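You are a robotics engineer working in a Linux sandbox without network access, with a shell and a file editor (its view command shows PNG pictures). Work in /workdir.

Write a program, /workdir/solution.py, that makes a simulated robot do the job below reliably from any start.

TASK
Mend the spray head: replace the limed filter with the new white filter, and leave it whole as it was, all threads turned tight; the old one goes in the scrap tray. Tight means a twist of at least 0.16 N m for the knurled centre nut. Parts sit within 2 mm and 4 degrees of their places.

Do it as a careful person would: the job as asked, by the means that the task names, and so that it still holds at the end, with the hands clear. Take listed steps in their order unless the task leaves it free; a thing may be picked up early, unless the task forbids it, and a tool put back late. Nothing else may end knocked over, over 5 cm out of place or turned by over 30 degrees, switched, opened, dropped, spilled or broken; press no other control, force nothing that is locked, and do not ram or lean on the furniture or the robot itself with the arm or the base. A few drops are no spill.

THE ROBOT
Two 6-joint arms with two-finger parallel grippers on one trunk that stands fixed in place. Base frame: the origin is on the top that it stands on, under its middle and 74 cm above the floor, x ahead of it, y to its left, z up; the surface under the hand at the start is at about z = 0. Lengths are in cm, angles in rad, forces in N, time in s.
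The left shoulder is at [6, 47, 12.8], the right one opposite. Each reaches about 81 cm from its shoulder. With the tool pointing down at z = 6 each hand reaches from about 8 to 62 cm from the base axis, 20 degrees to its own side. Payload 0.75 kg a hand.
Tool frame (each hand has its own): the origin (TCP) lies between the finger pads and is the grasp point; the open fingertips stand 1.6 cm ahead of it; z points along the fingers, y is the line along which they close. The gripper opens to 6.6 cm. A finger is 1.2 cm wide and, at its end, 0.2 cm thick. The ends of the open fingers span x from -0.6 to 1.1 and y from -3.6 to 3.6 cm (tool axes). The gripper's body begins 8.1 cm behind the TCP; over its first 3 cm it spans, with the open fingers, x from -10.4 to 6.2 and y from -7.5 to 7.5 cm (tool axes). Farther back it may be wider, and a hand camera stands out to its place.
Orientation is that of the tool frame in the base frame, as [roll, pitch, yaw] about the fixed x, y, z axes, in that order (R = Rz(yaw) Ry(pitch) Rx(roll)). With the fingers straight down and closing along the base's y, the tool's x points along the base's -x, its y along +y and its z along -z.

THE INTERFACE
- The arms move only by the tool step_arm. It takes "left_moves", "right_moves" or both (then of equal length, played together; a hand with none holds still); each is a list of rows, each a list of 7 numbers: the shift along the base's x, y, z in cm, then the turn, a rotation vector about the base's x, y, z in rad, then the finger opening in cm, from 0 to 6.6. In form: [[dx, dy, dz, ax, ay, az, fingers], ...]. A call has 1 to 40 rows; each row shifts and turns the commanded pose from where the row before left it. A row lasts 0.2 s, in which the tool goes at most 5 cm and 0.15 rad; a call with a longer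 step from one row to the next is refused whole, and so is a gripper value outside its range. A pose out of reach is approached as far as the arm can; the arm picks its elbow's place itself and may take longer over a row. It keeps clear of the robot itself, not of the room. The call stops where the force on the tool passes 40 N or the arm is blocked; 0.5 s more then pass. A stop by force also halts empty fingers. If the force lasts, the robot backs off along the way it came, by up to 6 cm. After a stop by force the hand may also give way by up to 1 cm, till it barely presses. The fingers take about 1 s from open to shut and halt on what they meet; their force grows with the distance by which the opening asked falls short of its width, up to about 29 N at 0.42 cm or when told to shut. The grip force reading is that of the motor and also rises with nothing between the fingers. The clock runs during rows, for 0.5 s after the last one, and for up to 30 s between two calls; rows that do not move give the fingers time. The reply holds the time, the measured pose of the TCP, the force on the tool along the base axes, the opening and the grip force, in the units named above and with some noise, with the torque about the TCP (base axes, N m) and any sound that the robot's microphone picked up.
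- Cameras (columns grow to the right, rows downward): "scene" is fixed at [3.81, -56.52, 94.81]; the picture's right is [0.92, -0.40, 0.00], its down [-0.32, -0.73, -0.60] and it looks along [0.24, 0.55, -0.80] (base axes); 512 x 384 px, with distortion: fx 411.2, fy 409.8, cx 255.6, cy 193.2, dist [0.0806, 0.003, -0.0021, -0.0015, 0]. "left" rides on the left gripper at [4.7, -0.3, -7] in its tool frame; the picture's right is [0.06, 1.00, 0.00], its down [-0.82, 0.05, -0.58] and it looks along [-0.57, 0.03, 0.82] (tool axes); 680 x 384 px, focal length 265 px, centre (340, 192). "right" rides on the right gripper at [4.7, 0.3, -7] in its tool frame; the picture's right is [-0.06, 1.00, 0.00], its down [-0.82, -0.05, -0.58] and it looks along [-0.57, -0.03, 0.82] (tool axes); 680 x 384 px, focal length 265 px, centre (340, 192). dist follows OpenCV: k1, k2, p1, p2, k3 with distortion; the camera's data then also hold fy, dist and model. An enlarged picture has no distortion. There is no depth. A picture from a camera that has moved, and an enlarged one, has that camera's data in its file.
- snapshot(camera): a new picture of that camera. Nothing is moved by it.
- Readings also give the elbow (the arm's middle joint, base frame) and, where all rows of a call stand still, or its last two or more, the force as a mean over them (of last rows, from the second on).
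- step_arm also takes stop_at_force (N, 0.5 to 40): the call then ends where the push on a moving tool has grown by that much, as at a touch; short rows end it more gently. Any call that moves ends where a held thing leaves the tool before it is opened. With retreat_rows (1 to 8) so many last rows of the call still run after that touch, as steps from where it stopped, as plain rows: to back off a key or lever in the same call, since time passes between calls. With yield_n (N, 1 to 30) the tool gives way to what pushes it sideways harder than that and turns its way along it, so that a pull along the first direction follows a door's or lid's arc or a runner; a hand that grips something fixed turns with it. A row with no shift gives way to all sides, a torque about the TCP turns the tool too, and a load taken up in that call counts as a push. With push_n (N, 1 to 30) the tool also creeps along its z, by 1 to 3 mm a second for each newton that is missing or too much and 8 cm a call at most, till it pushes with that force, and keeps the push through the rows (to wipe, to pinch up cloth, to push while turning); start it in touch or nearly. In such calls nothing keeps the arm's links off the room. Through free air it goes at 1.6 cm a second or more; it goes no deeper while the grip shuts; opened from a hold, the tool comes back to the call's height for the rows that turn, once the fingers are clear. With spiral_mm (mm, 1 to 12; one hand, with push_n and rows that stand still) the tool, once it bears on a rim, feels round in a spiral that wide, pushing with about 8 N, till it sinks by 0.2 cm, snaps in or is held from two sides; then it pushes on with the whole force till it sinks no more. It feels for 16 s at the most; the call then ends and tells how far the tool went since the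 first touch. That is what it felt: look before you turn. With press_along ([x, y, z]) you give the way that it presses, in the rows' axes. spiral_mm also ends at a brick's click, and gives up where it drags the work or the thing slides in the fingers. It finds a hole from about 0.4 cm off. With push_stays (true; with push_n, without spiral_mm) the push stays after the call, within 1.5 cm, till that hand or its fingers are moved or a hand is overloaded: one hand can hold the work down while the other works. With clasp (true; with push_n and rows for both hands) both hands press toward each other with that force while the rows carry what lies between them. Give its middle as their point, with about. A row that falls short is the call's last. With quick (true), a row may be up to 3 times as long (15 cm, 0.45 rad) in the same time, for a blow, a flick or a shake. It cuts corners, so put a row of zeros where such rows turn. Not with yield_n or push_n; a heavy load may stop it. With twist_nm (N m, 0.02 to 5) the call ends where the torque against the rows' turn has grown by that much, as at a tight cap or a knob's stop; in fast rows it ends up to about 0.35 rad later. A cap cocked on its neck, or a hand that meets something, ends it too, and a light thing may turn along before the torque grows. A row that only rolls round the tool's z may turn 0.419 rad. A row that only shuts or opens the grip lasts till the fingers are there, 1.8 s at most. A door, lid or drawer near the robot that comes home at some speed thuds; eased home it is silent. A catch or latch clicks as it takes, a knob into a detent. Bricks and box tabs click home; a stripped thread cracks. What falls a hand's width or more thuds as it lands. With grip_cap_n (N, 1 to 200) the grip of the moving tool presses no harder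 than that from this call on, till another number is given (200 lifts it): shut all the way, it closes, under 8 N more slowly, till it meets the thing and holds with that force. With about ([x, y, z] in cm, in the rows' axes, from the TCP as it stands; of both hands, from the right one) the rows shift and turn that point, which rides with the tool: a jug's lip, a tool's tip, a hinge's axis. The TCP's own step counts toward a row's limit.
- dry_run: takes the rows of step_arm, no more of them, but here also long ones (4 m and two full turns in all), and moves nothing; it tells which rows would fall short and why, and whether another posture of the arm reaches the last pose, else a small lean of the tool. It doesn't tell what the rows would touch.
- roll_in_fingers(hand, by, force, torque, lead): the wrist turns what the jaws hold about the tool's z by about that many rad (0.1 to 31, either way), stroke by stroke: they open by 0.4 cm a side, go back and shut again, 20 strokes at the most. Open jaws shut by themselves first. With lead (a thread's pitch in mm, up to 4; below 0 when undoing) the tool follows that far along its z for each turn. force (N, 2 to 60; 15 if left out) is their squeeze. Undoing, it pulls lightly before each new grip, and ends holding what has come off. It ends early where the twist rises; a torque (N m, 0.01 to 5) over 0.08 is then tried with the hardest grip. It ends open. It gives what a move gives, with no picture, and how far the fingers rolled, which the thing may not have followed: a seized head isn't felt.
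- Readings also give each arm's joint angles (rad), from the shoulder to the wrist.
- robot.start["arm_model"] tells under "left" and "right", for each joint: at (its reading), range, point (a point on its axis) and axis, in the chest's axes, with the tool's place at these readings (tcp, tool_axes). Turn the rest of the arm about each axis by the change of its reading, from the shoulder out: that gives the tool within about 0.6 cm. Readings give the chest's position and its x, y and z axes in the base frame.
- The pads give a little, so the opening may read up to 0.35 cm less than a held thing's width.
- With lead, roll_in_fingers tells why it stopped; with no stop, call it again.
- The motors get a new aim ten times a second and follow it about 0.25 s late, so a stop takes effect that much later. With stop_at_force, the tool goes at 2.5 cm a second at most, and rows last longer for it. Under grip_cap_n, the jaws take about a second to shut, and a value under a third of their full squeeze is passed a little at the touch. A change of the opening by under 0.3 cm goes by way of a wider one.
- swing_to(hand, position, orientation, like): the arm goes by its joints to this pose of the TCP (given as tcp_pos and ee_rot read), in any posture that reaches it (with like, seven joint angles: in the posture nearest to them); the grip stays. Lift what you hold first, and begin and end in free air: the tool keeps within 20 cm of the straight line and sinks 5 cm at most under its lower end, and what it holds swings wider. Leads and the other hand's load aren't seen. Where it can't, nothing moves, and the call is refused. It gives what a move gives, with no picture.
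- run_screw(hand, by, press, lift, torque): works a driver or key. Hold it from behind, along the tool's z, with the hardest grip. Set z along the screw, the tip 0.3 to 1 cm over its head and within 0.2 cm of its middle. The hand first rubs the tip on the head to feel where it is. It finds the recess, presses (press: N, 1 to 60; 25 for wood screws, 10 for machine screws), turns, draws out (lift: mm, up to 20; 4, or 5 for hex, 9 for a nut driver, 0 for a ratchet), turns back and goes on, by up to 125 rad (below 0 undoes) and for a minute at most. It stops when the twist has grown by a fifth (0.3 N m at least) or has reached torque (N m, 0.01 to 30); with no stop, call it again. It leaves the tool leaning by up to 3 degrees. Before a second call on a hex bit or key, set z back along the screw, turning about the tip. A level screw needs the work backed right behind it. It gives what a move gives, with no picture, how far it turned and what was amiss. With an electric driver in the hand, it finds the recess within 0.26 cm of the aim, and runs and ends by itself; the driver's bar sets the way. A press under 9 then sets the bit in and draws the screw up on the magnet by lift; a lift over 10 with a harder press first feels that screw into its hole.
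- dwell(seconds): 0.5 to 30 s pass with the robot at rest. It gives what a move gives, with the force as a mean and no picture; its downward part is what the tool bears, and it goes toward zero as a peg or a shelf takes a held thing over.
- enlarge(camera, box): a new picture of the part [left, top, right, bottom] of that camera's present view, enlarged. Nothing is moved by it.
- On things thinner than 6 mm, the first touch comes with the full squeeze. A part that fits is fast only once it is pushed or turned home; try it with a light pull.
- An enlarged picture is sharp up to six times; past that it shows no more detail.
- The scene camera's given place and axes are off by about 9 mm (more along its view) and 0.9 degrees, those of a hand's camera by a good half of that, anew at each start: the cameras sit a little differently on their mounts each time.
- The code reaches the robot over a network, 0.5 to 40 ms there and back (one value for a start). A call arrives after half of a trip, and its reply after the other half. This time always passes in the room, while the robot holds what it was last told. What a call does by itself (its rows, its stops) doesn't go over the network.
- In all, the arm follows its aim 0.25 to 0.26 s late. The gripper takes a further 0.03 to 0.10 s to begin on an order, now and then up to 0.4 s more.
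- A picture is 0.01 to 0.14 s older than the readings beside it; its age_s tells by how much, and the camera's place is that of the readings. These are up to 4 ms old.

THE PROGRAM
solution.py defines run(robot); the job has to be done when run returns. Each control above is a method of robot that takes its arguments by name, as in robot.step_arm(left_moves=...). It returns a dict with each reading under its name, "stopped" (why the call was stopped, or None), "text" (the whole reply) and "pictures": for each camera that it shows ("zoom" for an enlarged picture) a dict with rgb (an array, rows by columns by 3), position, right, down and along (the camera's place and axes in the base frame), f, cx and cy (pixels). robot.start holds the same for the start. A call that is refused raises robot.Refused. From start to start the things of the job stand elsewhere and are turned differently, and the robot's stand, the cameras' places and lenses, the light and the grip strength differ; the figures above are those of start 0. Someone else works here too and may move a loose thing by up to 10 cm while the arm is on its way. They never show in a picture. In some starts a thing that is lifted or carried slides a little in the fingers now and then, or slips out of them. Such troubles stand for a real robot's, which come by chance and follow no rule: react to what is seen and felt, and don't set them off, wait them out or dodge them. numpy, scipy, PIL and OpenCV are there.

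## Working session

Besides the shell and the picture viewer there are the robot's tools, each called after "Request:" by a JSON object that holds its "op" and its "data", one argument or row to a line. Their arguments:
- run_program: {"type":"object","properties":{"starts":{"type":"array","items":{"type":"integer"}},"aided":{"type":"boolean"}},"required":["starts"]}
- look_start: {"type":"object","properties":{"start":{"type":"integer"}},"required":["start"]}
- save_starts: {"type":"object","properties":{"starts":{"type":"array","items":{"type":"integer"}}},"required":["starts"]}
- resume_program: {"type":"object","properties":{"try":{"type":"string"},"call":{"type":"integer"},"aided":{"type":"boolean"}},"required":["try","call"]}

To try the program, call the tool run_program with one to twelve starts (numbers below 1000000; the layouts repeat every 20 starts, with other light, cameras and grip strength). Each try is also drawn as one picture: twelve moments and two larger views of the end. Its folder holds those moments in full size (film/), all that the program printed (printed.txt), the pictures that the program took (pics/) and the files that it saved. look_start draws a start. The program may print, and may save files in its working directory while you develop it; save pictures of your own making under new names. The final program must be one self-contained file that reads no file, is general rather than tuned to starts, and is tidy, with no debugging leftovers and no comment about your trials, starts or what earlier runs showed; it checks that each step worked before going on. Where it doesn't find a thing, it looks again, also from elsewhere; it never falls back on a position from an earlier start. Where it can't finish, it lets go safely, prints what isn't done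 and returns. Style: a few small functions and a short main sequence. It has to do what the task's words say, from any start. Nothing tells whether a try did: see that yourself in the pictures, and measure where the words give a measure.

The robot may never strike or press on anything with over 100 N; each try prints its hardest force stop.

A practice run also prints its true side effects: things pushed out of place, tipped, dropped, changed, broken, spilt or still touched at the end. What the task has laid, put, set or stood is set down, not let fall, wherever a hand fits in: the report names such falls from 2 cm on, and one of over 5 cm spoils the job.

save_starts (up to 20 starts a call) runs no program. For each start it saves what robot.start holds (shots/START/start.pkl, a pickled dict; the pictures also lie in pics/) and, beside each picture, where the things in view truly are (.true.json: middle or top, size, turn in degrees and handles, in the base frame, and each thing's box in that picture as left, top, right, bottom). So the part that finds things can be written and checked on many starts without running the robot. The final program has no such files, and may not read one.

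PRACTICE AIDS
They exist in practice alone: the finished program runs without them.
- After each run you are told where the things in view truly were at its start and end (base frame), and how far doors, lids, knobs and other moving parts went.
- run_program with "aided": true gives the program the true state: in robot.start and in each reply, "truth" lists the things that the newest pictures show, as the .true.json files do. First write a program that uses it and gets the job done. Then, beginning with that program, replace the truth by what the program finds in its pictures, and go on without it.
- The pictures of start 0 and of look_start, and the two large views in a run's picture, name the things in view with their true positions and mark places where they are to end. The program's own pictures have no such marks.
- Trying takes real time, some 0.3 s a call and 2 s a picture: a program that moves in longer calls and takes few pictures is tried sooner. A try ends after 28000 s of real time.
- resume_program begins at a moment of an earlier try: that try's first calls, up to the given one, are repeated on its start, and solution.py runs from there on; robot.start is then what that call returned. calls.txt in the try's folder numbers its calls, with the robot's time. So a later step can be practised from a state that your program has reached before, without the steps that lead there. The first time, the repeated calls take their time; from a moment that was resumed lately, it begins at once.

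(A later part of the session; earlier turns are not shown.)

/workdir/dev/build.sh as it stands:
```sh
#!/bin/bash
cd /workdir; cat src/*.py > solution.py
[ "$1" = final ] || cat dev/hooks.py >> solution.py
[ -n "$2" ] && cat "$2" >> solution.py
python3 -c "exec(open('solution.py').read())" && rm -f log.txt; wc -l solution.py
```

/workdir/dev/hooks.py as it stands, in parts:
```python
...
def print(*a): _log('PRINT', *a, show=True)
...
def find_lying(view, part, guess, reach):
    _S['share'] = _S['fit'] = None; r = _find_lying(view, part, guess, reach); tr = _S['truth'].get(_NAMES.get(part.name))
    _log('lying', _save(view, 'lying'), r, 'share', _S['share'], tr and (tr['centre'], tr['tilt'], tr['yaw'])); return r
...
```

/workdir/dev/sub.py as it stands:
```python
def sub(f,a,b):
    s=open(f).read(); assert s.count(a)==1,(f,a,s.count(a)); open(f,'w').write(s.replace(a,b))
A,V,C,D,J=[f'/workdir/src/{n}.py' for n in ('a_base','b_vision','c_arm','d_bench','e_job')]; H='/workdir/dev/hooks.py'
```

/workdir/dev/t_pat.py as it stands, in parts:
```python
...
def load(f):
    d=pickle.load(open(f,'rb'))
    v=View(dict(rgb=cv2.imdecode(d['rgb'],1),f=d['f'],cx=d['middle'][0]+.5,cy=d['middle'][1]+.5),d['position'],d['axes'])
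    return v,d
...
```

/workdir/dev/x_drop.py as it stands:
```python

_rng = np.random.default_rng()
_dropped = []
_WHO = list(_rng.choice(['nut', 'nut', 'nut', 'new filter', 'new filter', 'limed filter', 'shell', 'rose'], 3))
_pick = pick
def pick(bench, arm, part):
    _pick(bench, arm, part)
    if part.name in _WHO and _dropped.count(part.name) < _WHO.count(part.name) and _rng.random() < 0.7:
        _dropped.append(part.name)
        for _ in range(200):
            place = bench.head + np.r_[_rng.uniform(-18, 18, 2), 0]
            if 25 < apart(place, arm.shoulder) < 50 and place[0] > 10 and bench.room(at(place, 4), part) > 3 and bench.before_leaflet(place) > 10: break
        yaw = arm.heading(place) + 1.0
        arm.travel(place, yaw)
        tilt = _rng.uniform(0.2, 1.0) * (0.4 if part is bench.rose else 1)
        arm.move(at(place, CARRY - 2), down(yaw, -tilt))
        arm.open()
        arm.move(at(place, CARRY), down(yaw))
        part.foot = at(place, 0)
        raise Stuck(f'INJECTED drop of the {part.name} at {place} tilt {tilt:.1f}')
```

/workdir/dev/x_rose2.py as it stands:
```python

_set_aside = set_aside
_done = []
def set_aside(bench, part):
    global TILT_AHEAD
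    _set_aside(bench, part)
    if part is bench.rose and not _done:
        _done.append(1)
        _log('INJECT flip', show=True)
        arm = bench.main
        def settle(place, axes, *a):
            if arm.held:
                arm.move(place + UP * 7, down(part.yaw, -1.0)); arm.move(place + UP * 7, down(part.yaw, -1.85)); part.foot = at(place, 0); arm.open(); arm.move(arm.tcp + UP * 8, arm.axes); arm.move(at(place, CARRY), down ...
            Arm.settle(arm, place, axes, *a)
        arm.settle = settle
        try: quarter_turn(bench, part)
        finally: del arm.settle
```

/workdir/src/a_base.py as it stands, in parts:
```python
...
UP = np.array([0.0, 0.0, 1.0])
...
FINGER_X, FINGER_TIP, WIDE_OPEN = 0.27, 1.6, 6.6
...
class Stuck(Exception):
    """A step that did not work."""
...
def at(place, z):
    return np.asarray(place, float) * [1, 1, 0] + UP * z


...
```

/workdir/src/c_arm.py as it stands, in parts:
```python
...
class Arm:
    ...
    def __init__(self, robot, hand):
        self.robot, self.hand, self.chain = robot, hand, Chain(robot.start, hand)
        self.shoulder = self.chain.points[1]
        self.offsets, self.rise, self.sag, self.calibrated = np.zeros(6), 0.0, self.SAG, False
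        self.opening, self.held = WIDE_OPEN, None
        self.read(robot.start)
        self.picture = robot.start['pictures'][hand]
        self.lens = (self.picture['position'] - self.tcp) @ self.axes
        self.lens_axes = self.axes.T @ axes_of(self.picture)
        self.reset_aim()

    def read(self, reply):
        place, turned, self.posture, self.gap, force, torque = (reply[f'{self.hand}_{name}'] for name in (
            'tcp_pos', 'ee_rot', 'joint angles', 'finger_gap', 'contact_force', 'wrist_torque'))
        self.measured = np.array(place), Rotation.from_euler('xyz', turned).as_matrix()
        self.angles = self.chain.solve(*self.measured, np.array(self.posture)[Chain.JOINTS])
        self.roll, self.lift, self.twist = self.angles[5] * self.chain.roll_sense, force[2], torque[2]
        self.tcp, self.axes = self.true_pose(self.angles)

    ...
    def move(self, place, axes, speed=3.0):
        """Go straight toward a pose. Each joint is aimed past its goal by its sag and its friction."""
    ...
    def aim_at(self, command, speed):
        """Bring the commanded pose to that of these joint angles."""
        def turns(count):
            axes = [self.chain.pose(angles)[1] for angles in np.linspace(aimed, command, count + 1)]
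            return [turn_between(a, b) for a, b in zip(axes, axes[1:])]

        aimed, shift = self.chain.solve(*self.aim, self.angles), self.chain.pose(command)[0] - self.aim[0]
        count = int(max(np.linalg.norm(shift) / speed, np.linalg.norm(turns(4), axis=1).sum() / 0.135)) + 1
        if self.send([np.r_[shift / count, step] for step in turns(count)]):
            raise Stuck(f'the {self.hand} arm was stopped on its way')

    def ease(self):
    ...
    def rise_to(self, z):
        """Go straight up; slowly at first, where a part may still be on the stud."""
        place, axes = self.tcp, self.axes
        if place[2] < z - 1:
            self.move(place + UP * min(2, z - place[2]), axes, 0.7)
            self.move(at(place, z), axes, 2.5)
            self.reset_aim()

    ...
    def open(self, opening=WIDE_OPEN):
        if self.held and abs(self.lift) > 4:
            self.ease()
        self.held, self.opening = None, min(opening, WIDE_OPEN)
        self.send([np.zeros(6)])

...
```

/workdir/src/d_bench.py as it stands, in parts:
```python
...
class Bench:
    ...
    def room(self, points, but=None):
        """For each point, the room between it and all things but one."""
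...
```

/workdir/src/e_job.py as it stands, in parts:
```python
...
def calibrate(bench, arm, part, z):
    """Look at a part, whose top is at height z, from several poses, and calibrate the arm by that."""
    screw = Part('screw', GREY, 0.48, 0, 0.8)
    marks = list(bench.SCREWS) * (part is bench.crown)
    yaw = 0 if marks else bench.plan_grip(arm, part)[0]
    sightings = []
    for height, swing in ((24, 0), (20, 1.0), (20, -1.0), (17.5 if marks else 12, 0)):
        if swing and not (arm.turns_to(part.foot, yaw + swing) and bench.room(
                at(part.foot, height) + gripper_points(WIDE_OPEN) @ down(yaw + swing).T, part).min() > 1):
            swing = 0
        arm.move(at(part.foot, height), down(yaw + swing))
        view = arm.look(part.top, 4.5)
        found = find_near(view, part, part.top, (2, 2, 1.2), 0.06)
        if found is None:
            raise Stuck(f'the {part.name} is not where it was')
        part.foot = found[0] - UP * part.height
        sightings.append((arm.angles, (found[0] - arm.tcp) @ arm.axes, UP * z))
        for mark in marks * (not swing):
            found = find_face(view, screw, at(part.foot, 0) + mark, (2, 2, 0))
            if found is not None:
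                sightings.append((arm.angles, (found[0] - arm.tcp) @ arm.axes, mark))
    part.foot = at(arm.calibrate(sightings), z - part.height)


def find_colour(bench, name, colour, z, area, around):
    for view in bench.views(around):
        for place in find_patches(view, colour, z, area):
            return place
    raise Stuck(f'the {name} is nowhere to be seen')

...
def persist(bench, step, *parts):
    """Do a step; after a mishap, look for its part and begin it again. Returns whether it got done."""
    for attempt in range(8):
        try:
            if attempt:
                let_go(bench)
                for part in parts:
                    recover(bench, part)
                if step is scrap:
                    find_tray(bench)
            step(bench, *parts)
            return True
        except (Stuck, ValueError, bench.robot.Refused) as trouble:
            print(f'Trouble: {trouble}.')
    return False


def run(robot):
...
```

Request:
{"op": "run_program", "data": {
  "starts": [236,237,234,240,233,238],
  "aided": true
}}

```text
start 236: the program ran to its end; ended at 275 s after 169 calls; force stops 15, the hardest at 58 N; side effects: spray vice is still touched; picture: runs/046_start236/film.png
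truly, at the start (base frame, cm): white filter middle [28.2, -4.9, 1.3], turned 21.0 degrees; chrome shell middle [30.8, 14.0, 9.3], turned -90.0 degrees; spray rose middle [30.8, 14.0, 11.1], turned -90.0 degrees; knurled centre nut middle [30.8, 14.0, 12.5], turned -90.0 degrees; scrap tray top [24.7, -20.1, 0.4], turned -86.0 degrees; leaflet middle [54.2, 17.6, 13.3], turned -74.0 degrees; scrap tray middle [24.7, -20.1, 1.5], turned -86.0 degrees
truly, at the end (base frame, cm): white filter middle [28.2, -4.9, 1.3], turned 21.0 degrees; chrome shell middle [30.8, 13.9, 9.3], turned -90.0 degrees; spray rose middle [31.3, 36.8, 0.7], turned 154.0 degrees; knurled centre nut middle [17.4, 14.3, 0.7], turned -51.0 degrees; limed filter middle [30.8, 14.0, 9.1], turned -90.0 degrees; scrap tray top [24.7, -20.1, 0.4], turned -86.0 degrees; leaflet middle [54.2, 17.6, 13.3], turned -74.0 degrees; scrap tray middle [24.7, -20.1, 1.5], turned -86.0 degrees
263.4 #161     STOPPED stopped in row 5 (left hand): the force on the tool passed its limit at 47 N (the readings are from after the stop); the commanded pose is now the measured one
 263.4 #161 PRINT Trouble: the left arm was stopped on its way.
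 264.8 #162     STOPPED stopped in row 5 (left hand): the force on the tool passed its limit at 54 N (the readings are from after the stop); the commanded pose is now the measured one
 264.8 #162 PRINT Trouble: the left arm was stopped on its way.
 266.3 #163     STOPPED stopped in row 5 (left hand): the force on the tool passed its limit at 54 N (the readings are from after the stop); the commanded pose is now the measured one
 266.3 #163 PRINT Trouble: the left arm was stopped on its way.
 267.7 #164     STOPPED stopped in row 5 (left hand): the force on the tool passed its limit at 56 N (the readings are from after the stop); the commanded pose is now the measured one
 267.7 #164 PRINT Trouble: the left arm was stopped on its way.
 269.3 #165     STOPPED stopped in row 5 (left hand): the force on the tool passed its limit at 46 N (the readings are from after the stop); the commanded pose is now the measured one
 269.3 #165 PRINT Trouble: the left arm was stopped on its way.
 270.7 #166     STOPPED stopped in row 5 (left hand): the force on the tool passed its limit at 56 N (the readings are from after the stop); the commanded pose is now the measured one
 270.7 #166 PRINT Trouble: the left arm was stopped on its way.
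 272.3 #167     STOPPED stopped in row 5 (left hand): the force on the tool passed its limit at 56 N (the readings are from after the stop); the commanded pose is now the measured one
 272.3 #167 PRINT Trouble: the left arm was stopped on its way.
 273.7 #168     STOPPED stopped in row 5 (left hand): the force on the tool passed its limit at 57 N (the readings are from after the stop); the commanded pose is now the measured one
 273.7 #168 PRINT Trouble: the left arm was stopped on its way.
 275.1 #169     STOPPED stopped in row 5 (left hand): the force on the tool passed its limit at 49 N (the readings are from after the stop); the commanded pose is now the measured one
 275.1 #169 PRINT Trouble: the left arm was stopped on its way.
 275.1 #169 PRINT Not done: take the rose off; take the shell off; put the limed filter in the scrap tray; fit the new filter; fit the shell; fit the rose; do the nut up tight; see that the limed filter is still in the tray; take the hands away.
 275.1 #169 END cpu 63

start 237: the program ran to its end; ended at 599 s after 463 calls; force stops 0; side effects: none; picture: runs/046_start237/film.png
truly, at the start (base frame, cm): white filter middle [38.2, -6.7, 1.3], turned -173.0 degrees; chrome shell middle [30.8, 14.0, 9.3], turned -90.0 degrees; spray rose middle [30.8, 14.0, 11.1], turned -90.0 degrees; knurled centre nut middle [30.8, 14.0, 12.5], turned -90.0 degrees; scrap tray top [21.3, 3.0, 0.4], turned 105.0 degrees; scrap tray middle [21.3, 3.0, 1.5], turned 105.0 degrees; leaflet middle [52.1, 17.6, 13.3], turned -92.0 degrees
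truly, at the end (base frame, cm): white filter middle [30.9, 14.0, 9.1], turned -160.0 degrees; chrome shell middle [30.8, 14.0, 9.3], turned -102.0 degrees; spray rose middle [30.9, 14.0, 11.1], turned 88.0 degrees; knurled centre nut middle [30.8, 14.0, 12.5], turned 0.0 degrees; limed filter middle [20.7, 3.0, 1.7], turned -90.0 degrees; scrap tray top [21.3, 3.0, 0.4], turned 105.0 degrees; leaflet middle [52.1, 17.6, 13.3], turned -92.0 degrees
 159.7 #114 INJECT flip
 175.2 #129 PRINT Trouble: the fingers did not close on the rose.
 599.0 #463 PRINT The spray head is mended; the wrist read a twist of 0.33 N m on the nut.
 599.0 #463 END cpu 54

start 234: the program ran to its end; ended at 688 s after 530 calls; force stops 0; side effects: none; picture: runs/046_start234/film.png
truly, at the start (base frame, cm): white filter middle [15.4, 9.0, 1.3], turned 172.0 degrees; chrome shell middle [20.8, 19.0, 9.3], turned -90.0 degrees; spray rose middle [20.8, 19.0, 11.1], turned -90.0 degrees; knurled centre nut middle [20.8, 19.0, 12.5], turned -90.0 degrees; scrap tray top [21.1, -12.6, 0.4], turned 96.0 degrees; leaflet middle [47.9, 12.2, 13.3], turned -91.0 degrees
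truly, at the end (base frame, cm): chrome shell middle [20.9, 19.0, 9.3], turned -96.0 degrees; spray rose middle [20.9, 19.0, 11.1], turned -91.0 degrees; knurled centre nut middle [20.8, 19.0, 12.5], turned -12.0 degrees; limed filter middle [21.3, -12.8, 1.7], turned -91.0 degrees; scrap tray top [21.1, -12.6, 0.4], turned 96.0 degrees; scrap tray middle [21.1, -12.6, 1.5], turned 96.0 degrees; leaflet middle [47.9, 12.2, 13.3], turned -91.0 degrees; descaler carton middle [51.8, 76.0, 3.0], turned -85.0 degrees
 152.3 #111 INJECT flip
 193.2 #134     SOUND heard: thud
 198.1 #136 PRINT Trouble: INJECTED.
 511.4 #393 PRINT Trouble: the rose was upside down.
 688.5 #530 PRINT The spray head is mended; the wrist read a twist of 0.30 N m on the nut.
 688.5 #530 END cpu 103

start 240: the program ran to its end; ended at 258 s after 236 calls; force stops 0; side effects: none; picture: runs/046_start240/film.png
truly, at the start (base frame, cm): white filter middle [30.4, 3.5, 1.3], turned -171.0 degrees; chrome shell middle [30.8, 19.0, 9.3], turned -90.0 degrees; spray rose middle [30.8, 19.0, 11.1], turned -90.0 degrees; knurled centre nut middle [30.8, 19.0, 12.5], turned -90.0 degrees; scrap tray top [21.0, -8.6, 0.4], turned -115.0 degrees; leaflet middle [59.9, 22.5, 13.3], turned -83.0 degrees
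truly, at the end (base frame, cm): white filter middle [30.4, 3.5, 1.3], turned -171.0 degrees; chrome shell middle [30.8, 19.0, 9.3], turned -90.0 degrees; spray rose middle [35.9, 39.9, 0.7], turned -149.0 degrees; knurled centre nut middle [17.4, 19.2, 0.7], turned -127.0 degrees; limed filter middle [30.8, 19.0, 9.1], turned -90.0 degrees; scrap tray top [21.0, -8.6, 0.4], turned -115.0 degrees; leaflet middle [59.9, 22.5, 13.3], turned -83.0 degrees
 151.9 #109 INJECT flip
 192.2 #131     SOUND heard: thud
 193.3 #132 PRINT Trouble: row 1 steps farther than a row can; nothing moved.
 196.3 #136 PRINT Trouble: row 1 steps farther than a row can; nothing moved.
 199.2 #140 PRINT Trouble: row 1 steps farther than a row can; nothing moved.
 202.1 #144 PRINT Trouble: row 1 steps farther than a row can; nothing moved.
 205.1 #148 PRINT Trouble: row 1 steps farther than a row can; nothing moved.
 208.0 #152 PRINT Trouble: row 1 steps farther than a row can; nothing moved.
 211.0 #156 PRINT Trouble: row 1 steps farther than a row can; nothing moved.
 213.9 #160 PRINT Trouble: row 1 steps farther than a row can; nothing moved.
 216.8 #164 PRINT Trouble: row 22 steps farther than a row can; nothing moved.
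 222.7 #172 PRINT Trouble: row 22 steps farther than a row can; nothing moved.
 228.5 #180 PRINT Trouble: row 22 steps farther than a row can; nothing moved.
 234.4 #188 PRINT Trouble: row 22 steps farther than a row can; nothing moved.
 240.2 #196 PRINT Trouble: row 22 steps farther than a row can; nothing moved.
 246.0 #204 PRINT Trouble: row 22 steps farther than a row can; nothing moved.
 251.9 #212 PRINT Trouble: row 22 steps farther than a row can; nothing moved.
 257.7 #220 PRINT Trouble: row 22 steps farther than a row can; nothing moved.
 257.7 #220 PRINT Not done: take the rose off; take the shell off; put the limed filter in the scrap tray; fit the new filter; fit the shell; fit the rose; do the nut up tight; see that the limed filter is still in the tray; take the hands away.
 257.7 #220 END cpu 35

start 233: the program ran to its end; ended at 269 s after 242 calls; force stops 0; side effects: none; picture: runs/046_start233/film.png
truly, at the start (base frame, cm): white filter middle [25.3, -7.4, 1.3], turned 170.0 degrees; chrome shell middle [30.8, 9.0, 9.3], turned -90.0 degrees; spray rose middle [30.8, 9.0, 11.1], turned -90.0 degrees; knurled centre nut middle [30.8, 9.0, 12.5], turned -90.0 degrees; scrap tray top [39.2, -11.4, 0.4], turned -16.0 degrees; scrap tray middle [39.2, -11.4, 1.5], turned -16.0 degrees; leaflet middle [60.3, 7.4, 13.3], turned -88.0 degrees
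truly, at the end (base frame, cm): white filter middle [25.3, -7.4, 1.3], turned 170.0 degrees; chrome shell middle [30.8, 9.0, 9.3], turned -90.0 degrees; spray rose middle [23.3, 21.7, 0.7], turned -38.0 degrees; knurled centre nut middle [31.1, 22.2, 0.7], turned -78.0 degrees; limed filter middle [30.8, 9.0, 9.1], turned -90.0 degrees; scrap tray top [39.2, -11.4, 0.4], turned -16.0 degrees; scrap tray middle [39.2, -11.4, 1.5], turned -16.0 degrees; leaflet middle [60.3, 7.4, 13.3], turned -88.0 degrees
 161.2 #115 INJECT flip
 202.2 #137     SOUND heard: thud
 203.4 #138 PRINT Trouble: row 1 steps farther than a row can; nothing moved.
 206.4 #142 PRINT Trouble: row 1 steps farther than a row can; nothing moved.
 209.5 #146 PRINT Trouble: row 1 steps farther than a row can; nothing moved.
 212.5 #150 PRINT Trouble: row 1 steps farther than a row can; nothing moved.
 215.5 #154 PRINT Trouble: row 1 steps farther than a row can; nothing moved.
 218.5 #158 PRINT Trouble: row 1 steps farther than a row can; nothing moved.
 221.6 #162 PRINT Trouble: row 1 steps farther than a row can; nothing moved.
 224.6 #166 PRINT Trouble: row 1 steps farther than a row can; nothing moved.
 227.6 #170 PRINT Trouble: row 17 steps farther than a row can; nothing moved.
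 233.6 #178 PRINT Trouble: row 17 steps farther than a row can; nothing moved.
 239.6 #186 PRINT Trouble: row 17 steps farther than a row can; nothing moved.
 245.5 #194 PRINT Trouble: row 17 steps farther than a row can; nothing moved.
 251.5 #202 PRINT Trouble: row 17 steps farther than a row can; nothing moved.
 257.5 #210 PRINT Trouble: row 17 steps farther than a row can; nothing moved.
 263.4 #218 PRINT Trouble: row 17 steps farther than a row can; nothing moved.
 269.4 #226 PRINT Trouble: row 17 steps farther than a row can; nothing moved.
 269.4 #226 PRINT Not done: take the rose off; take the shell off; put the limed filter in the scrap tray; fit the new filter; fit the shell; fit the rose; do the nut up tight; see that the limed filter is still in the tray; take the hands away.
 269.4 #226 END cpu 34

start 238: the program ran to its end; ended at 263 s after 237 calls; force stops 0; side effects: none; picture: runs/046_start238/film.png
truly, at the start (base frame, cm): white filter middle [13.9, -5.3, 1.3], turned -99.0 degrees; chrome shell middle [25.8, 9.0, 9.3], turned -90.0 degrees; spray rose middle [25.8, 9.0, 11.1], turned -90.0 degrees; knurled centre nut middle [25.8, 9.0, 12.5], turned -90.0 degrees; scrap tray top [26.3, -12.9, 0.4], turned -55.0 degrees; scrap tray middle [26.3, -12.9, 1.5], turned -55.0 degrees; leaflet middle [53.5, 1.4, 13.3], turned -86.0 degrees
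truly, at the end (base frame, cm): white filter middle [13.9, -5.3, 1.3], turned -99.0 degrees; chrome shell middle [25.8, 9.0, 9.3], turned -90.0 degrees; spray rose middle [21.2, 26.7, 0.7], turned -113.0 degrees; knurled centre nut middle [12.2, 12.5, 0.7], turned -47.0 degrees; limed filter middle [25.8, 9.0, 9.1], turned -90.0 degrees; scrap tray top [26.3, -12.9, 0.4], turned -55.0 degrees; leaflet middle [53.5, 1.4, 13.3], turned -86.0 degrees; scrap tray middle [26.3, -12.9, 1.5], turned -55.0 degrees
 155.5 #109 INJECT flip
 195.2 #132     SOUND heard: thud
 196.3 #133 PRINT Trouble: row 1 steps farther than a row can; nothing moved.
 199.4 #137 PRINT Trouble: row 1 steps farther than a row can; nothing moved.
 202.4 #141 PRINT Trouble: row 1 steps farther than a row can; nothing moved.
 205.5 #145 PRINT Trouble: row 1 steps farther than a row can; nothing moved.
 208.5 #149 PRINT Trouble: row 1 steps farther than a row can; nothing moved.
 211.6 #153 PRINT Trouble: row 1 steps farther than a row can; nothing moved.
 214.6 #157 PRINT Trouble: row 1 steps farther than a row can; nothing moved.
 217.6 #161 PRINT Trouble: row 1 steps farther than a row can; nothing moved.
 220.7 #165 PRINT Trouble: row 1 steps farther than a row can; nothing moved.
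 226.7 #173 PRINT Trouble: row 1 steps farther than a row can; nothing moved.
 232.7 #181 PRINT Trouble: row 1 steps farther than a row can; nothing moved.
 238.7 #189 PRINT Trouble: row 1 steps farther than a row can; nothing moved.
 244.7 #197 PRINT Trouble: row 1 steps farther than a row can; nothing moved.
 250.7 #205 PRINT Trouble: row 1 steps farther than a row can; nothing moved.
 256.7 #213 PRINT Trouble: row 1 steps farther than a row can; nothing moved.
 262.7 #221 PRINT Trouble: row 1 steps farther than a row can; nothing moved.
 262.7 #221 PRINT Not done: take the rose off; take the shell off; put the limed filter in the scrap tray; fit the new filter; fit the shell; fit the rose; do the nut up tight; see that the limed filter is still in the tray; take the hands away.
 262.7 #221 END cpu 35
```

```bash
cd /workdir && for s in 236 240; do echo = $s; grep -B9 -A6 -m1 -E "Trouble" runs/046_start$s/log.txt | sed 's/  */ /g' | cut -c1-190; done; python3 - <<'E'
import pickle,numpy as np
np.set_printoptions(precision=2,suppress=True,linewidth=200)
for s in (236,240,233,238):
    J=pickle.load(open(f'/workdir/runs/046_start{s}/J.pk','rb'))
    k=min(range(len(J)),key=lambda i:J[i][3][4]); print(s,'min wrist pitch',J[k][3], 'last', J[-1][3])
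import glob
lo=[]
for d in glob.glob('/workdir/runs/04[0-4]_*/J.pk'):
    J=pickle.load(open(d,'rb')); lo.append(min(j[3][4] for j in J))
print('program only, lowest wrist pitch:',np.sort(lo)[:8])
E
```

```text
= 236
 188.4 #126 move left [28. 31. 18.5] err [-0.09 -0.09 0.18] rot [-0. 0.3 0.3] Fz 1.9 gap 5.36
 190.7 #127 move left [28.35 31.57 10.92] err [-0.09 0.07 0.38] rot [ 0.2 -0.4 -0.5] Fz 2.5 gap 5.36
 191.4 #128 move left [28.35 31.57 12.6 ] err [ 0.12 0.12 -0.11] rot [ 0.3 -0.3 -0.2] Fz -1.0 gap 5.36
 193.3 #129 move left [28.35 31.57 12.6 ] err [ 0.39 0.05 -0.02] rot [ 0.5 -1. 0.2] Fz 1.3 gap 5.36
 194.2 #130 SOUND heard: thud
 194.2 #130 open left -> None tcp [28.75 31.61 12.57] tilt [-29.2 -46.9] Fz 1.2 Tz 0.06 gap 6.6 q6 -2.84
 195.4 #131 move left [28.75 31.61 20.57] err [-0.04 -0.01 -0.37] rot [0.1 0.6 0.2] Fz -3.3 gap 6.6
 199.1 #132 move left [28.35 31.57 18.5 ] err [-0.02 -0.3 0.36] rot [-0.8 0.2 -0.3] Fz 2.3 gap 6.6
 199.1 #132 ! quarter_turn INJECTED
 199.1 #132 PRINT Trouble: INJECTED.
 199.1 #132 > let_go
 199.9 #133 open left 7.1 -> None tcp [28.34 31.29 18.83] tilt [-0. -0.7] Fz 2.3 Tz 0.0 gap 6.6 q6 -1.59
 201.3 #135 open right 7.1 -> None tcp [ 27.73 -47.02 27.14] tilt [0.8 0.1] Fz 0.7 Tz 0.01 gap 6.61 q6 -0.00
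 202.1 #136 > locate rose
 205.8 #137 move left [28.35 31.57 18.5 ] err [-0.08 0.03 -0.27] rot [ 0.2 0.5 -0.2] Fz 3.0 gap 6.6
 205.8 #138 TRUTH spray rose [20.6, 24.8, 0.7] -> [31.3, 36.8, 0.7] tilt 180 yaw 154.0
= 240
 181.4 #124 move left [42.03 8.16 4.06] 0.7 err [ 0.05 -0.14 -0.18] rot [ 0. -0. -0.] Fz -3.2 gap 5.4
 183.1 #125 move left [42.03 8.16 18.5 ] 2.5 err [-0.24 0.16 2.03] rot [-1.7 -1.7 -0.1] Fz -3.9 gap 5.4
 186.4 #127 move left [37. 37. 18.5] err [ 0.15 -0.2 0.15] rot [0.2 0.1 0.1] Fz 2.3 gap 5.4
 188.5 #128 move left [36.7 37.6 10.92] err [ 0.05 -0.02 0.13] rot [ 0.5 -0.3 -0.7] Fz -0.7 gap 5.4
 189.3 #129 move left [36.7 37.6 12.6] err [-0.04 -0.06 -0.21] rot [0.5 0.1 0.2] Fz -2.0 gap 5.4
 191.2 #130 move left [36.7 37.6 12.6] err [0.25 0.31 0.28] rot [ 0.6 -0.7 0.8] Fz 2.1 gap 5.4
 192.2 #131 SOUND heard: thud
 192.2 #131 open left -> None tcp [36.96 37.92 12.86] tilt [ 25. -49.1] Fz 1.8 Tz 0.03 gap 6.59 q6 -2.97
 193.3 #132 move left [36.96 37.92 20.86] err [-0.12 -0.08 -0.2 ] rot [-0.4 0.3 -0.2] Fz -4.2 gap 6.59
 193.3 #132 PRINT Trouble: row 1 steps farther than a row can; nothing moved.
 193.3 #132 > let_go
 194.1 #133 open left 7.1 -> None tcp [36.8 37.84 20.76] tilt [ 24.9 -49.1] Fz -3.3 Tz -0.16 gap 6.59 q6 -2.64
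 195.5 #135 open right 7.1 -> None tcp [ 27.76 -47.01 27.1 ] tilt [ 0.4 -0. ] Fz 0.7 Tz 0.02 gap 6.6 q6 -0.00
 196.3 #136 > locate rose
 196.3 #136 PRINT Trouble: row 1 steps farther than a row can; nothing moved.
 196.3 #136 > let_go
236 min wrist pitch [ 1.27  0.22  2.1  -0.82  0.81 -1.36] last [ 1.17  0.23  1.97 -0.45  0.9  -1.75]
240 min wrist pitch [1.17 0.06 2.25 0.02 0.84 0.5 ] last [-0.36  0.12  2.55  1.83  1.75 -2.64]
233 min wrist pitch [0.79 0.19 2.06 0.   0.86 0.76] last [ 0.52  0.11  2.58  1.79  1.75 -2.69]
238 min wrist pitch [1.37 0.2  2.05 0.02 0.92 1.78] last [ 1.53  0.09  2.63 -1.68  1.84  2.68]
program only, lowest wrist pitch: [0.75 0.76 0.77 0.79 0.79 0.8  0.8  0.8 ]
```

```bash
cd /workdir && awk '$1>205 && $1<258' runs/046_start236/log.txt | sed 's/  */ /g' | cut -c1-175 | head -60
```

```text
 205.8 #137 move left [28.35 31.57 18.5 ] err [-0.08 0.03 -0.27] rot [ 0.2 0.5 -0.2] Fz 3.0 gap 6.6
 205.8 #138 TRUTH spray rose [20.6, 24.8, 0.7] -> [31.3, 36.8, 0.7] tilt 180 yaw 154.0
 205.8 #138 face v020_rose None share 0.47 lean None off guess None err None tilt 180 cpu 1.6
 205.8 #138 patch v021_patch [array([35.89, 7.96, 0. ]), array([31.65, 6.53, 0. ]), array([33.12, 15.88, 0. ]), array([26.75, 16. , 0. ])] False
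 209.8 #139 move left [35.89 7.96 18.5 ] err [-0.19 0.14 -0.12] rot [0.4 0.4 0.3] Fz -3.0 gap 6.6
 209.8 #140 face v022_rose None share 0.19 lean None off guess None err None tilt 180 cpu 0.5
 209.8 #140 face ANY v023_rose None share 0.32 lean None off guess None err None tilt 180 cpu 1.1
 209.8 #140 lying v024_lying None share 0.5547298751786387 ([31.3, 36.8, 0.7], 180, 154.0)
 215.8 #141 move left [26.75 16. 18.5 ] err [ 0.04 -0.09 -0.05] rot [ 0.1 0. -0.1] Fz 1.5 gap 6.6
 215.8 #142 face v025_rose None share None lean None off guess None err None tilt 180 cpu 0.1
 215.8 #142 face ANY v026_rose None share 0.34 lean None off guess None err None tilt 180 cpu 1.1
 215.8 #142 lying v027_lying (array([28.1 , 14.06, 2.9 ]), -0.014875124638105123) share 0.6418634941378206 ([31.3, 36.8, 0.7], 180, 154.0)
 215.8 #142 > quarter_turn rose
 220.5 #143 move left [28.1 14.06 18.5 ] err [-0.31 0.21 0.07] rot [-0.2 -0.1 0.2] Fz -3.0 gap 6.6
 225.8 #144 move left [28.1 14.06 18.5 ] err [ 0.26 -0.14 0.11] rot [ 0.2 -0.1 0.8] Fz -1.6 gap 6.6
 227.4 #145 move left [27.28 14.07 13.45] err [-0.25 -0.14 0.12] rot [-0.3 0.7 0.4] Fz 0.3 gap 6.6
 228.8 #146 move left [27.28 14.07 5.67] 2.5 err [-0.12 -0.06 0.21] rot [-0.4 -0.2 -0.3] Fz 2.9 gap 6.6
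 228.8 #147 face v028_rose None share 0.37 lean None off guess None err None tilt 180 cpu 0.7
 228.8 #147 face ANY v029_rose None share 0.35 lean None off guess None err None tilt 180 cpu 0.8
 228.8 #147 lying v030_lying (array([27.84, 14.17, 2.94]), -0.008100364729055225) share 0.6951441020491408 ([31.3, 36.8, 0.7], 180, 154.0)
 233.6 #148 move left [27.01 14.18 5.17] 2.5 err [-0.03 -0.16 0.03] rot [-0. 0.1 -0.4] Fz 2.5 gap 6.6
 234.3 #149 move left [27.01 14.18 5.17] 2.5 err [-0.11 0.02 -0.26] rot [0.4 0.1 0.2] Fz 1.8 gap 6.6
 235.2 #150 move left [27.01 14.18 4.36] 0.4 err [-0.07 0.03 0.05] rot [ 0.3 -0.1 -0.2] Fz 2.3 gap 6.6
 236.2 #151 move left [27.01 14.18 3.86] 0.4 err [ 0.02 -0.05 -0.01] rot [-0.2 -0.1 -0.2] Fz 2.5 gap 6.6
 236.9 #152 move left [27.01 14.18 3.45] 0.4 err [0. 0.03 0. ] rot [0.1 0. 0. ] Fz 2.3 gap 6.6
 236.9 #152 lower left [27.01 14.18 3.45] -> False tcp [27.02 14.21 3.46] tilt [31.4 -0.4] Fz 2.3 Tz 0.13 gap 6.6 q6 -1.36
 239.1 #154 grip left rose -> None tcp [26.97 14.23 3.43] tilt [31.3 -0.2] Fz 0.0 Tz -0.28 gap 5.22 q6 -1.35
 239.1 #154 turning_place left rose (array([28., 31., 0.]), -2.129093519437376)
 253.6 #155 STOPPED stopped in row 4 (left hand): the force on the tool passed its limit at 55 N (the readings are from after the stop); the commanded pose is now the measured
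 253.6 #155 ! move the left arm was stopped on its way
 253.6 #155 ! quarter_turn the left arm was stopped on its way
 253.6 #155 PRINT Trouble: the left arm was stopped on its way.
 253.6 #155 > let_go
 255.3 #156 STOPPED stopped in row 5 (left hand): the force on the tool passed its limit at 56 N (the readings are from after the stop); the commanded pose is now the measured
 255.3 #156 ! move the left arm was stopped on its way
 255.3 #156 ! let_go the left arm was stopped on its way
 255.3 #156 PRINT Trouble: the left arm was stopped on its way.
 255.3 #156 > let_go
 256.9 #157 STOPPED stopped in row 5 (left hand): the force on the tool passed its limit at 46 N (the readings are from after the stop); the commanded pose is now the measured
 256.9 #157 ! move the left arm was stopped on its way
 256.9 #157 ! let_go the left arm was stopped on its way
 256.9 #157 PRINT Trouble: the left arm was stopped on its way.
 256.9 #157 > let_go
```

View /workdir/runs/046_start236/film.png

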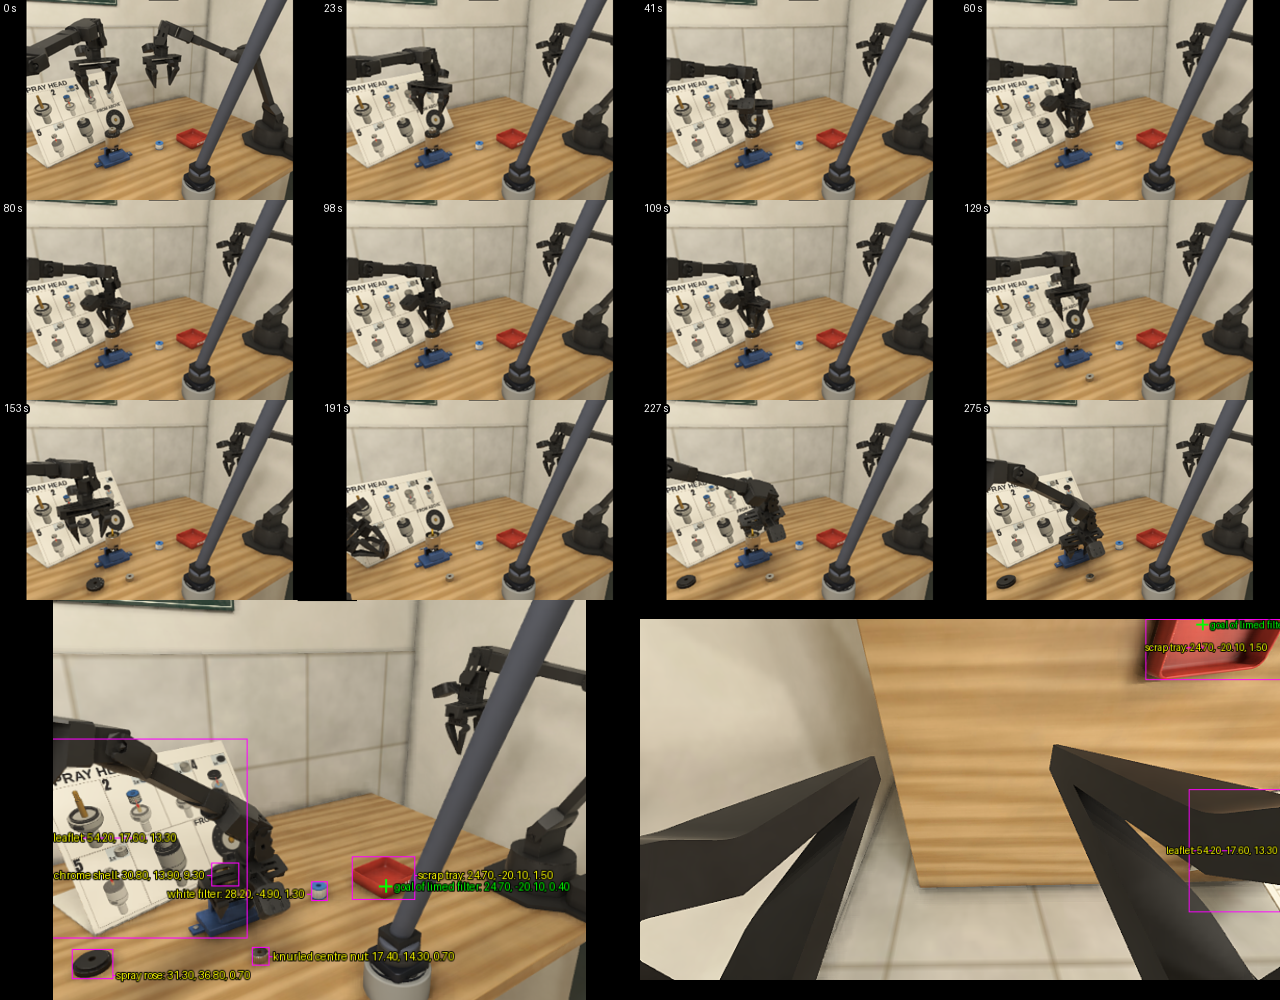

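```bash
cd /workdir && python3 - <<'E'
exec(open('dev/sub.py').read())
sub(J,"""    if found is not None:
        part.foot, part.lying = found[0] - UP * part.height, False
    else:
        found = find_lying(view, part, at(place, part.radius), reach)
        if found is not None:
            part.foot, part.lying = at(found[0], 0), True
            part.yaw = found[1] + np.pi * round((part.yaw - found[1]) / np.pi)
    return found is not None
""","""    if found is not None:
        part.foot, part.lying = found[0] - UP * part.height, False
        return True
    found = find_lying(view, part, at(place, part.radius), reach)
    if found is None or bench.room(found[0], part) < 0.2:
        return False
    part.foot, part.lying = at(found[0], 0), True
    part.yaw = found[1] + np.pi * round((part.yaw - found[1]) / np.pi)
    return True
""")
sub(C,"""        self.opening, self.held = WIDE_OPEN, None
""","""        self.opening, self.held, self.knocks = WIDE_OPEN, None, 0
""")
sub(C,"""            raise Stuck(f'the {self.hand} arm was stopped on its way')
""","""            self.knocks += 1
            raise Stuck(f'the {self.hand} arm was stopped on its way')
""")
sub(C,"""        \"\"\"Go straight up; slowly at first, where a part may still be on the stud.\"\"\"
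        place, axes = self.tcp, self.axes
        if place[2] < z - 1:
            self.move(place + UP * min(2, z - place[2]), axes, 0.7)
""","""        \"\"\"Go straight up; slowly at first, where a part may still be on the stud. Let go of what is held fast.\"\"\"
        place, axes = self.tcp, self.axes
        if place[2] < z - 1:
            try:
                self.move(place + UP * min(2, z - place[2]), axes, 0.7)
            except Stuck:
                self.open(self.gap + 1)
                raise
""")
sub(J,"""            print(f'Trouble: {trouble}.')
""","""            print(f'Trouble: {trouble}.')
            if sum(arm.knocks for arm in bench.arms) > 3:
                break
""")
E
sed -i 's/arm.move(arm.tcp + UP \* 8, arm.axes); arm.move(at(place, CARRY), down(part.yaw))/[arm.move(place + UP * 7, down(part.yaw, t)) for t in (-1.6, -1.3, -1.0, -0.5)]; arm.move(at(place, CARRY), down(part.yaw))/' dev/x_rose2.py; cat src/*.py | awk 'length>120'; dev/build.sh dev dev/x_rose2.py
```

```text
1416 solution.py
```

Request:
{"op": "run_program", "data": {
  "starts": [236,240,233,238],
  "aided": true
}}

```text
start 236: the program ran to its end; ended at 757 s after 575 calls; force stops 0; side effects: none; picture: runs/047_start236/film.png
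truly, at the start (base frame, cm): white filter middle [28.2, -4.9, 1.3], turned 21.0 degrees; chrome shell middle [30.8, 14.0, 9.3], turned -90.0 degrees; spray rose middle [30.8, 14.0, 11.1], turned -90.0 degrees; knurled centre nut middle [30.8, 14.0, 12.5], turned -90.0 degrees; scrap tray top [24.7, -20.1, 0.4], turned -86.0 degrees; leaflet middle [54.2, 17.6, 13.3], turned -74.0 degrees; scrap tray middle [24.7, -20.1, 1.5], turned -86.0 degrees
truly, at the end (base frame, cm): white filter middle [30.8, 14.0, 9.1], turned 19.0 degrees; chrome shell middle [30.8, 13.9, 9.3], turned -90.0 degrees; spray rose middle [30.8, 14.0, 11.1], turned -122.0 degrees; knurled centre nut middle [30.8, 14.0, 12.5], turned -45.0 degrees; limed filter middle [24.7, -20.5, 1.7], turned -90.0 degrees; scrap tray top [24.7, -20.1, 0.4], turned -86.0 degrees; scrap tray middle [24.7, -20.1, 1.5], turned -86.0 degrees; leaflet middle [54.2, 17.6, 13.3], turned -74.0 degrees
 173.5 #120 INJECT flip
 223.0 #148 PRINT Trouble: INJECTED.
 569.0 #437 PRINT Trouble: the rose was upside down.
 757.2 #575 PRINT The spray head is mended; the wrist read a twist of 0.30 N m on the nut.
 757.2 #575 END cpu 104

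start 240: the program ran to its end; ended at 705 s after 523 calls; force stops 0; side effects: none; picture: runs/047_start240/film.png
truly, at the start (base frame, cm): white filter middle [30.4, 3.5, 1.3], turned -171.0 degrees; chrome shell middle [30.8, 19.0, 9.3], turned -90.0 degrees; spray rose middle [30.8, 19.0, 11.1], turned -90.0 degrees; knurled centre nut middle [30.8, 19.0, 12.5], turned -90.0 degrees; scrap tray top [21.0, -8.6, 0.4], turned -115.0 degrees; leaflet middle [59.9, 22.5, 13.3], turned -83.0 degrees
truly, at the end (base frame, cm): white filter middle [30.8, 19.0, 9.1], turned -171.0 degrees; chrome shell middle [30.9, 19.0, 9.3], turned -91.0 degrees; spray rose middle [30.9, 19.0, 11.1], turned -91.0 degrees; knurled centre nut middle [30.8, 19.0, 12.5], turned -22.0 degrees; limed filter middle [20.7, -9.0, 1.7], turned -56.0 degrees; scrap tray top [21.0, -8.6, 0.4], turned -115.0 degrees; leaflet middle [59.9, 22.5, 13.3], turned -83.0 degrees
 158.6 #109 INJECT flip
 204.7 #136 PRINT Trouble: INJECTED.
 506.3 #389 PRINT Trouble: the rose was upside down.
 704.5 #523 PRINT The spray head is mended; the wrist read a twist of 0.29 N m on the nut.
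 704.5 #523 END cpu 103

start 233: the program ran to its end; ended at 755 s after 556 calls; force stops 0; side effects: none; picture: runs/047_start233/film.png
truly, at the start (base frame, cm): white filter middle [25.3, -7.4, 1.3], turned 170.0 degrees; chrome shell middle [30.8, 9.0, 9.3], turned -90.0 degrees; spray rose middle [30.8, 9.0, 11.1], turned -90.0 degrees; knurled centre nut middle [30.8, 9.0, 12.5], turned -90.0 degrees; scrap tray top [39.2, -11.4, 0.4], turned -16.0 degrees; scrap tray middle [39.2, -11.4, 1.5], turned -16.0 degrees; leaflet middle [60.3, 7.4, 13.3], turned -88.0 degrees
truly, at the end (base frame, cm): chrome shell middle [30.8, 8.9, 9.3], turned -91.0 degrees; spray rose middle [30.8, 8.9, 11.1], turned -92.0 degrees; knurled centre nut middle [30.8, 9.0, 12.5], turned -33.0 degrees; limed filter middle [38.9, -11.2, 1.7], turned -90.0 degrees; scrap tray top [39.2, -11.4, 0.4], turned -16.0 degrees
 176.5 #117 INJECT flip
 224.9 #144 PRINT Trouble: INJECTED.
 349.9 #257 PRINT Trouble: the new filter is not where it was.
 556.0 #422 PRINT Trouble: the rose was upside down.
 754.9 #556 PRINT The spray head is mended; the wrist read a twist of 0.31 N m on the nut.
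 754.9 #556 END cpu 100

start 238: the program ran to its end; ended at 565 s after 452 calls; force stops 0; side effects: none; picture: runs/047_start238/film.png
truly, at the start (base frame, cm): white filter middle [13.9, -5.3, 1.3], turned -99.0 degrees; chrome shell middle [25.8, 9.0, 9.3], turned -90.0 degrees; spray rose middle [25.8, 9.0, 11.1], turned -90.0 degrees; knurled centre nut middle [25.8, 9.0, 12.5], turned -90.0 degrees; scrap tray top [26.3, -12.9, 0.4], turned -55.0 degrees; scrap tray middle [26.3, -12.9, 1.5], turned -55.0 degrees; leaflet middle [53.5, 1.4, 13.3], turned -86.0 degrees
truly, at the end (base frame, cm): chrome shell middle [25.7, 9.0, 9.3], turned -85.0 degrees; spray rose middle [25.8, 8.9, 11.1], turned -91.0 degrees; knurled centre nut middle [25.8, 9.0, 12.5], turned -15.0 degrees; limed filter middle [26.0, -13.4, 1.7], turned -170.0 degrees; scrap tray top [26.3, -12.9, 0.4], turned -55.0 degrees; descaler carton middle [56.8, 66.0, 3.0], turned -85.0 degrees; scrap tray middle [26.3, -12.9, 1.5], turned -55.0 degrees
 162.3 #108 INJECT flip
 177.1 #123 PRINT Trouble: the fingers did not close on the rose.
 565.0 #452 PRINT The spray head is mended; the wrist read a twist of 0.32 N m on the nut.
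 565.0 #452 END cpu 57
```

```bash
cd /workdir && for s in 236 240 233; do echo $s $(grep -E "TRUTH spray" runs/047_start$s/log.txt | grep -o "tilt [0-9]*" | cut -c6- | tr '\n' ' '); done; cp -r src src_bak_047; dev/build.sh dev dev/x_drop.py
```

```text
236 0 1 0 180 179 180 180 0 1 1 0 0
240 0 0 180 180 180 180 0 1 2 0 0
233 0 0 180 179 180 0 0 0 0 0 0
1419 solution.py
```

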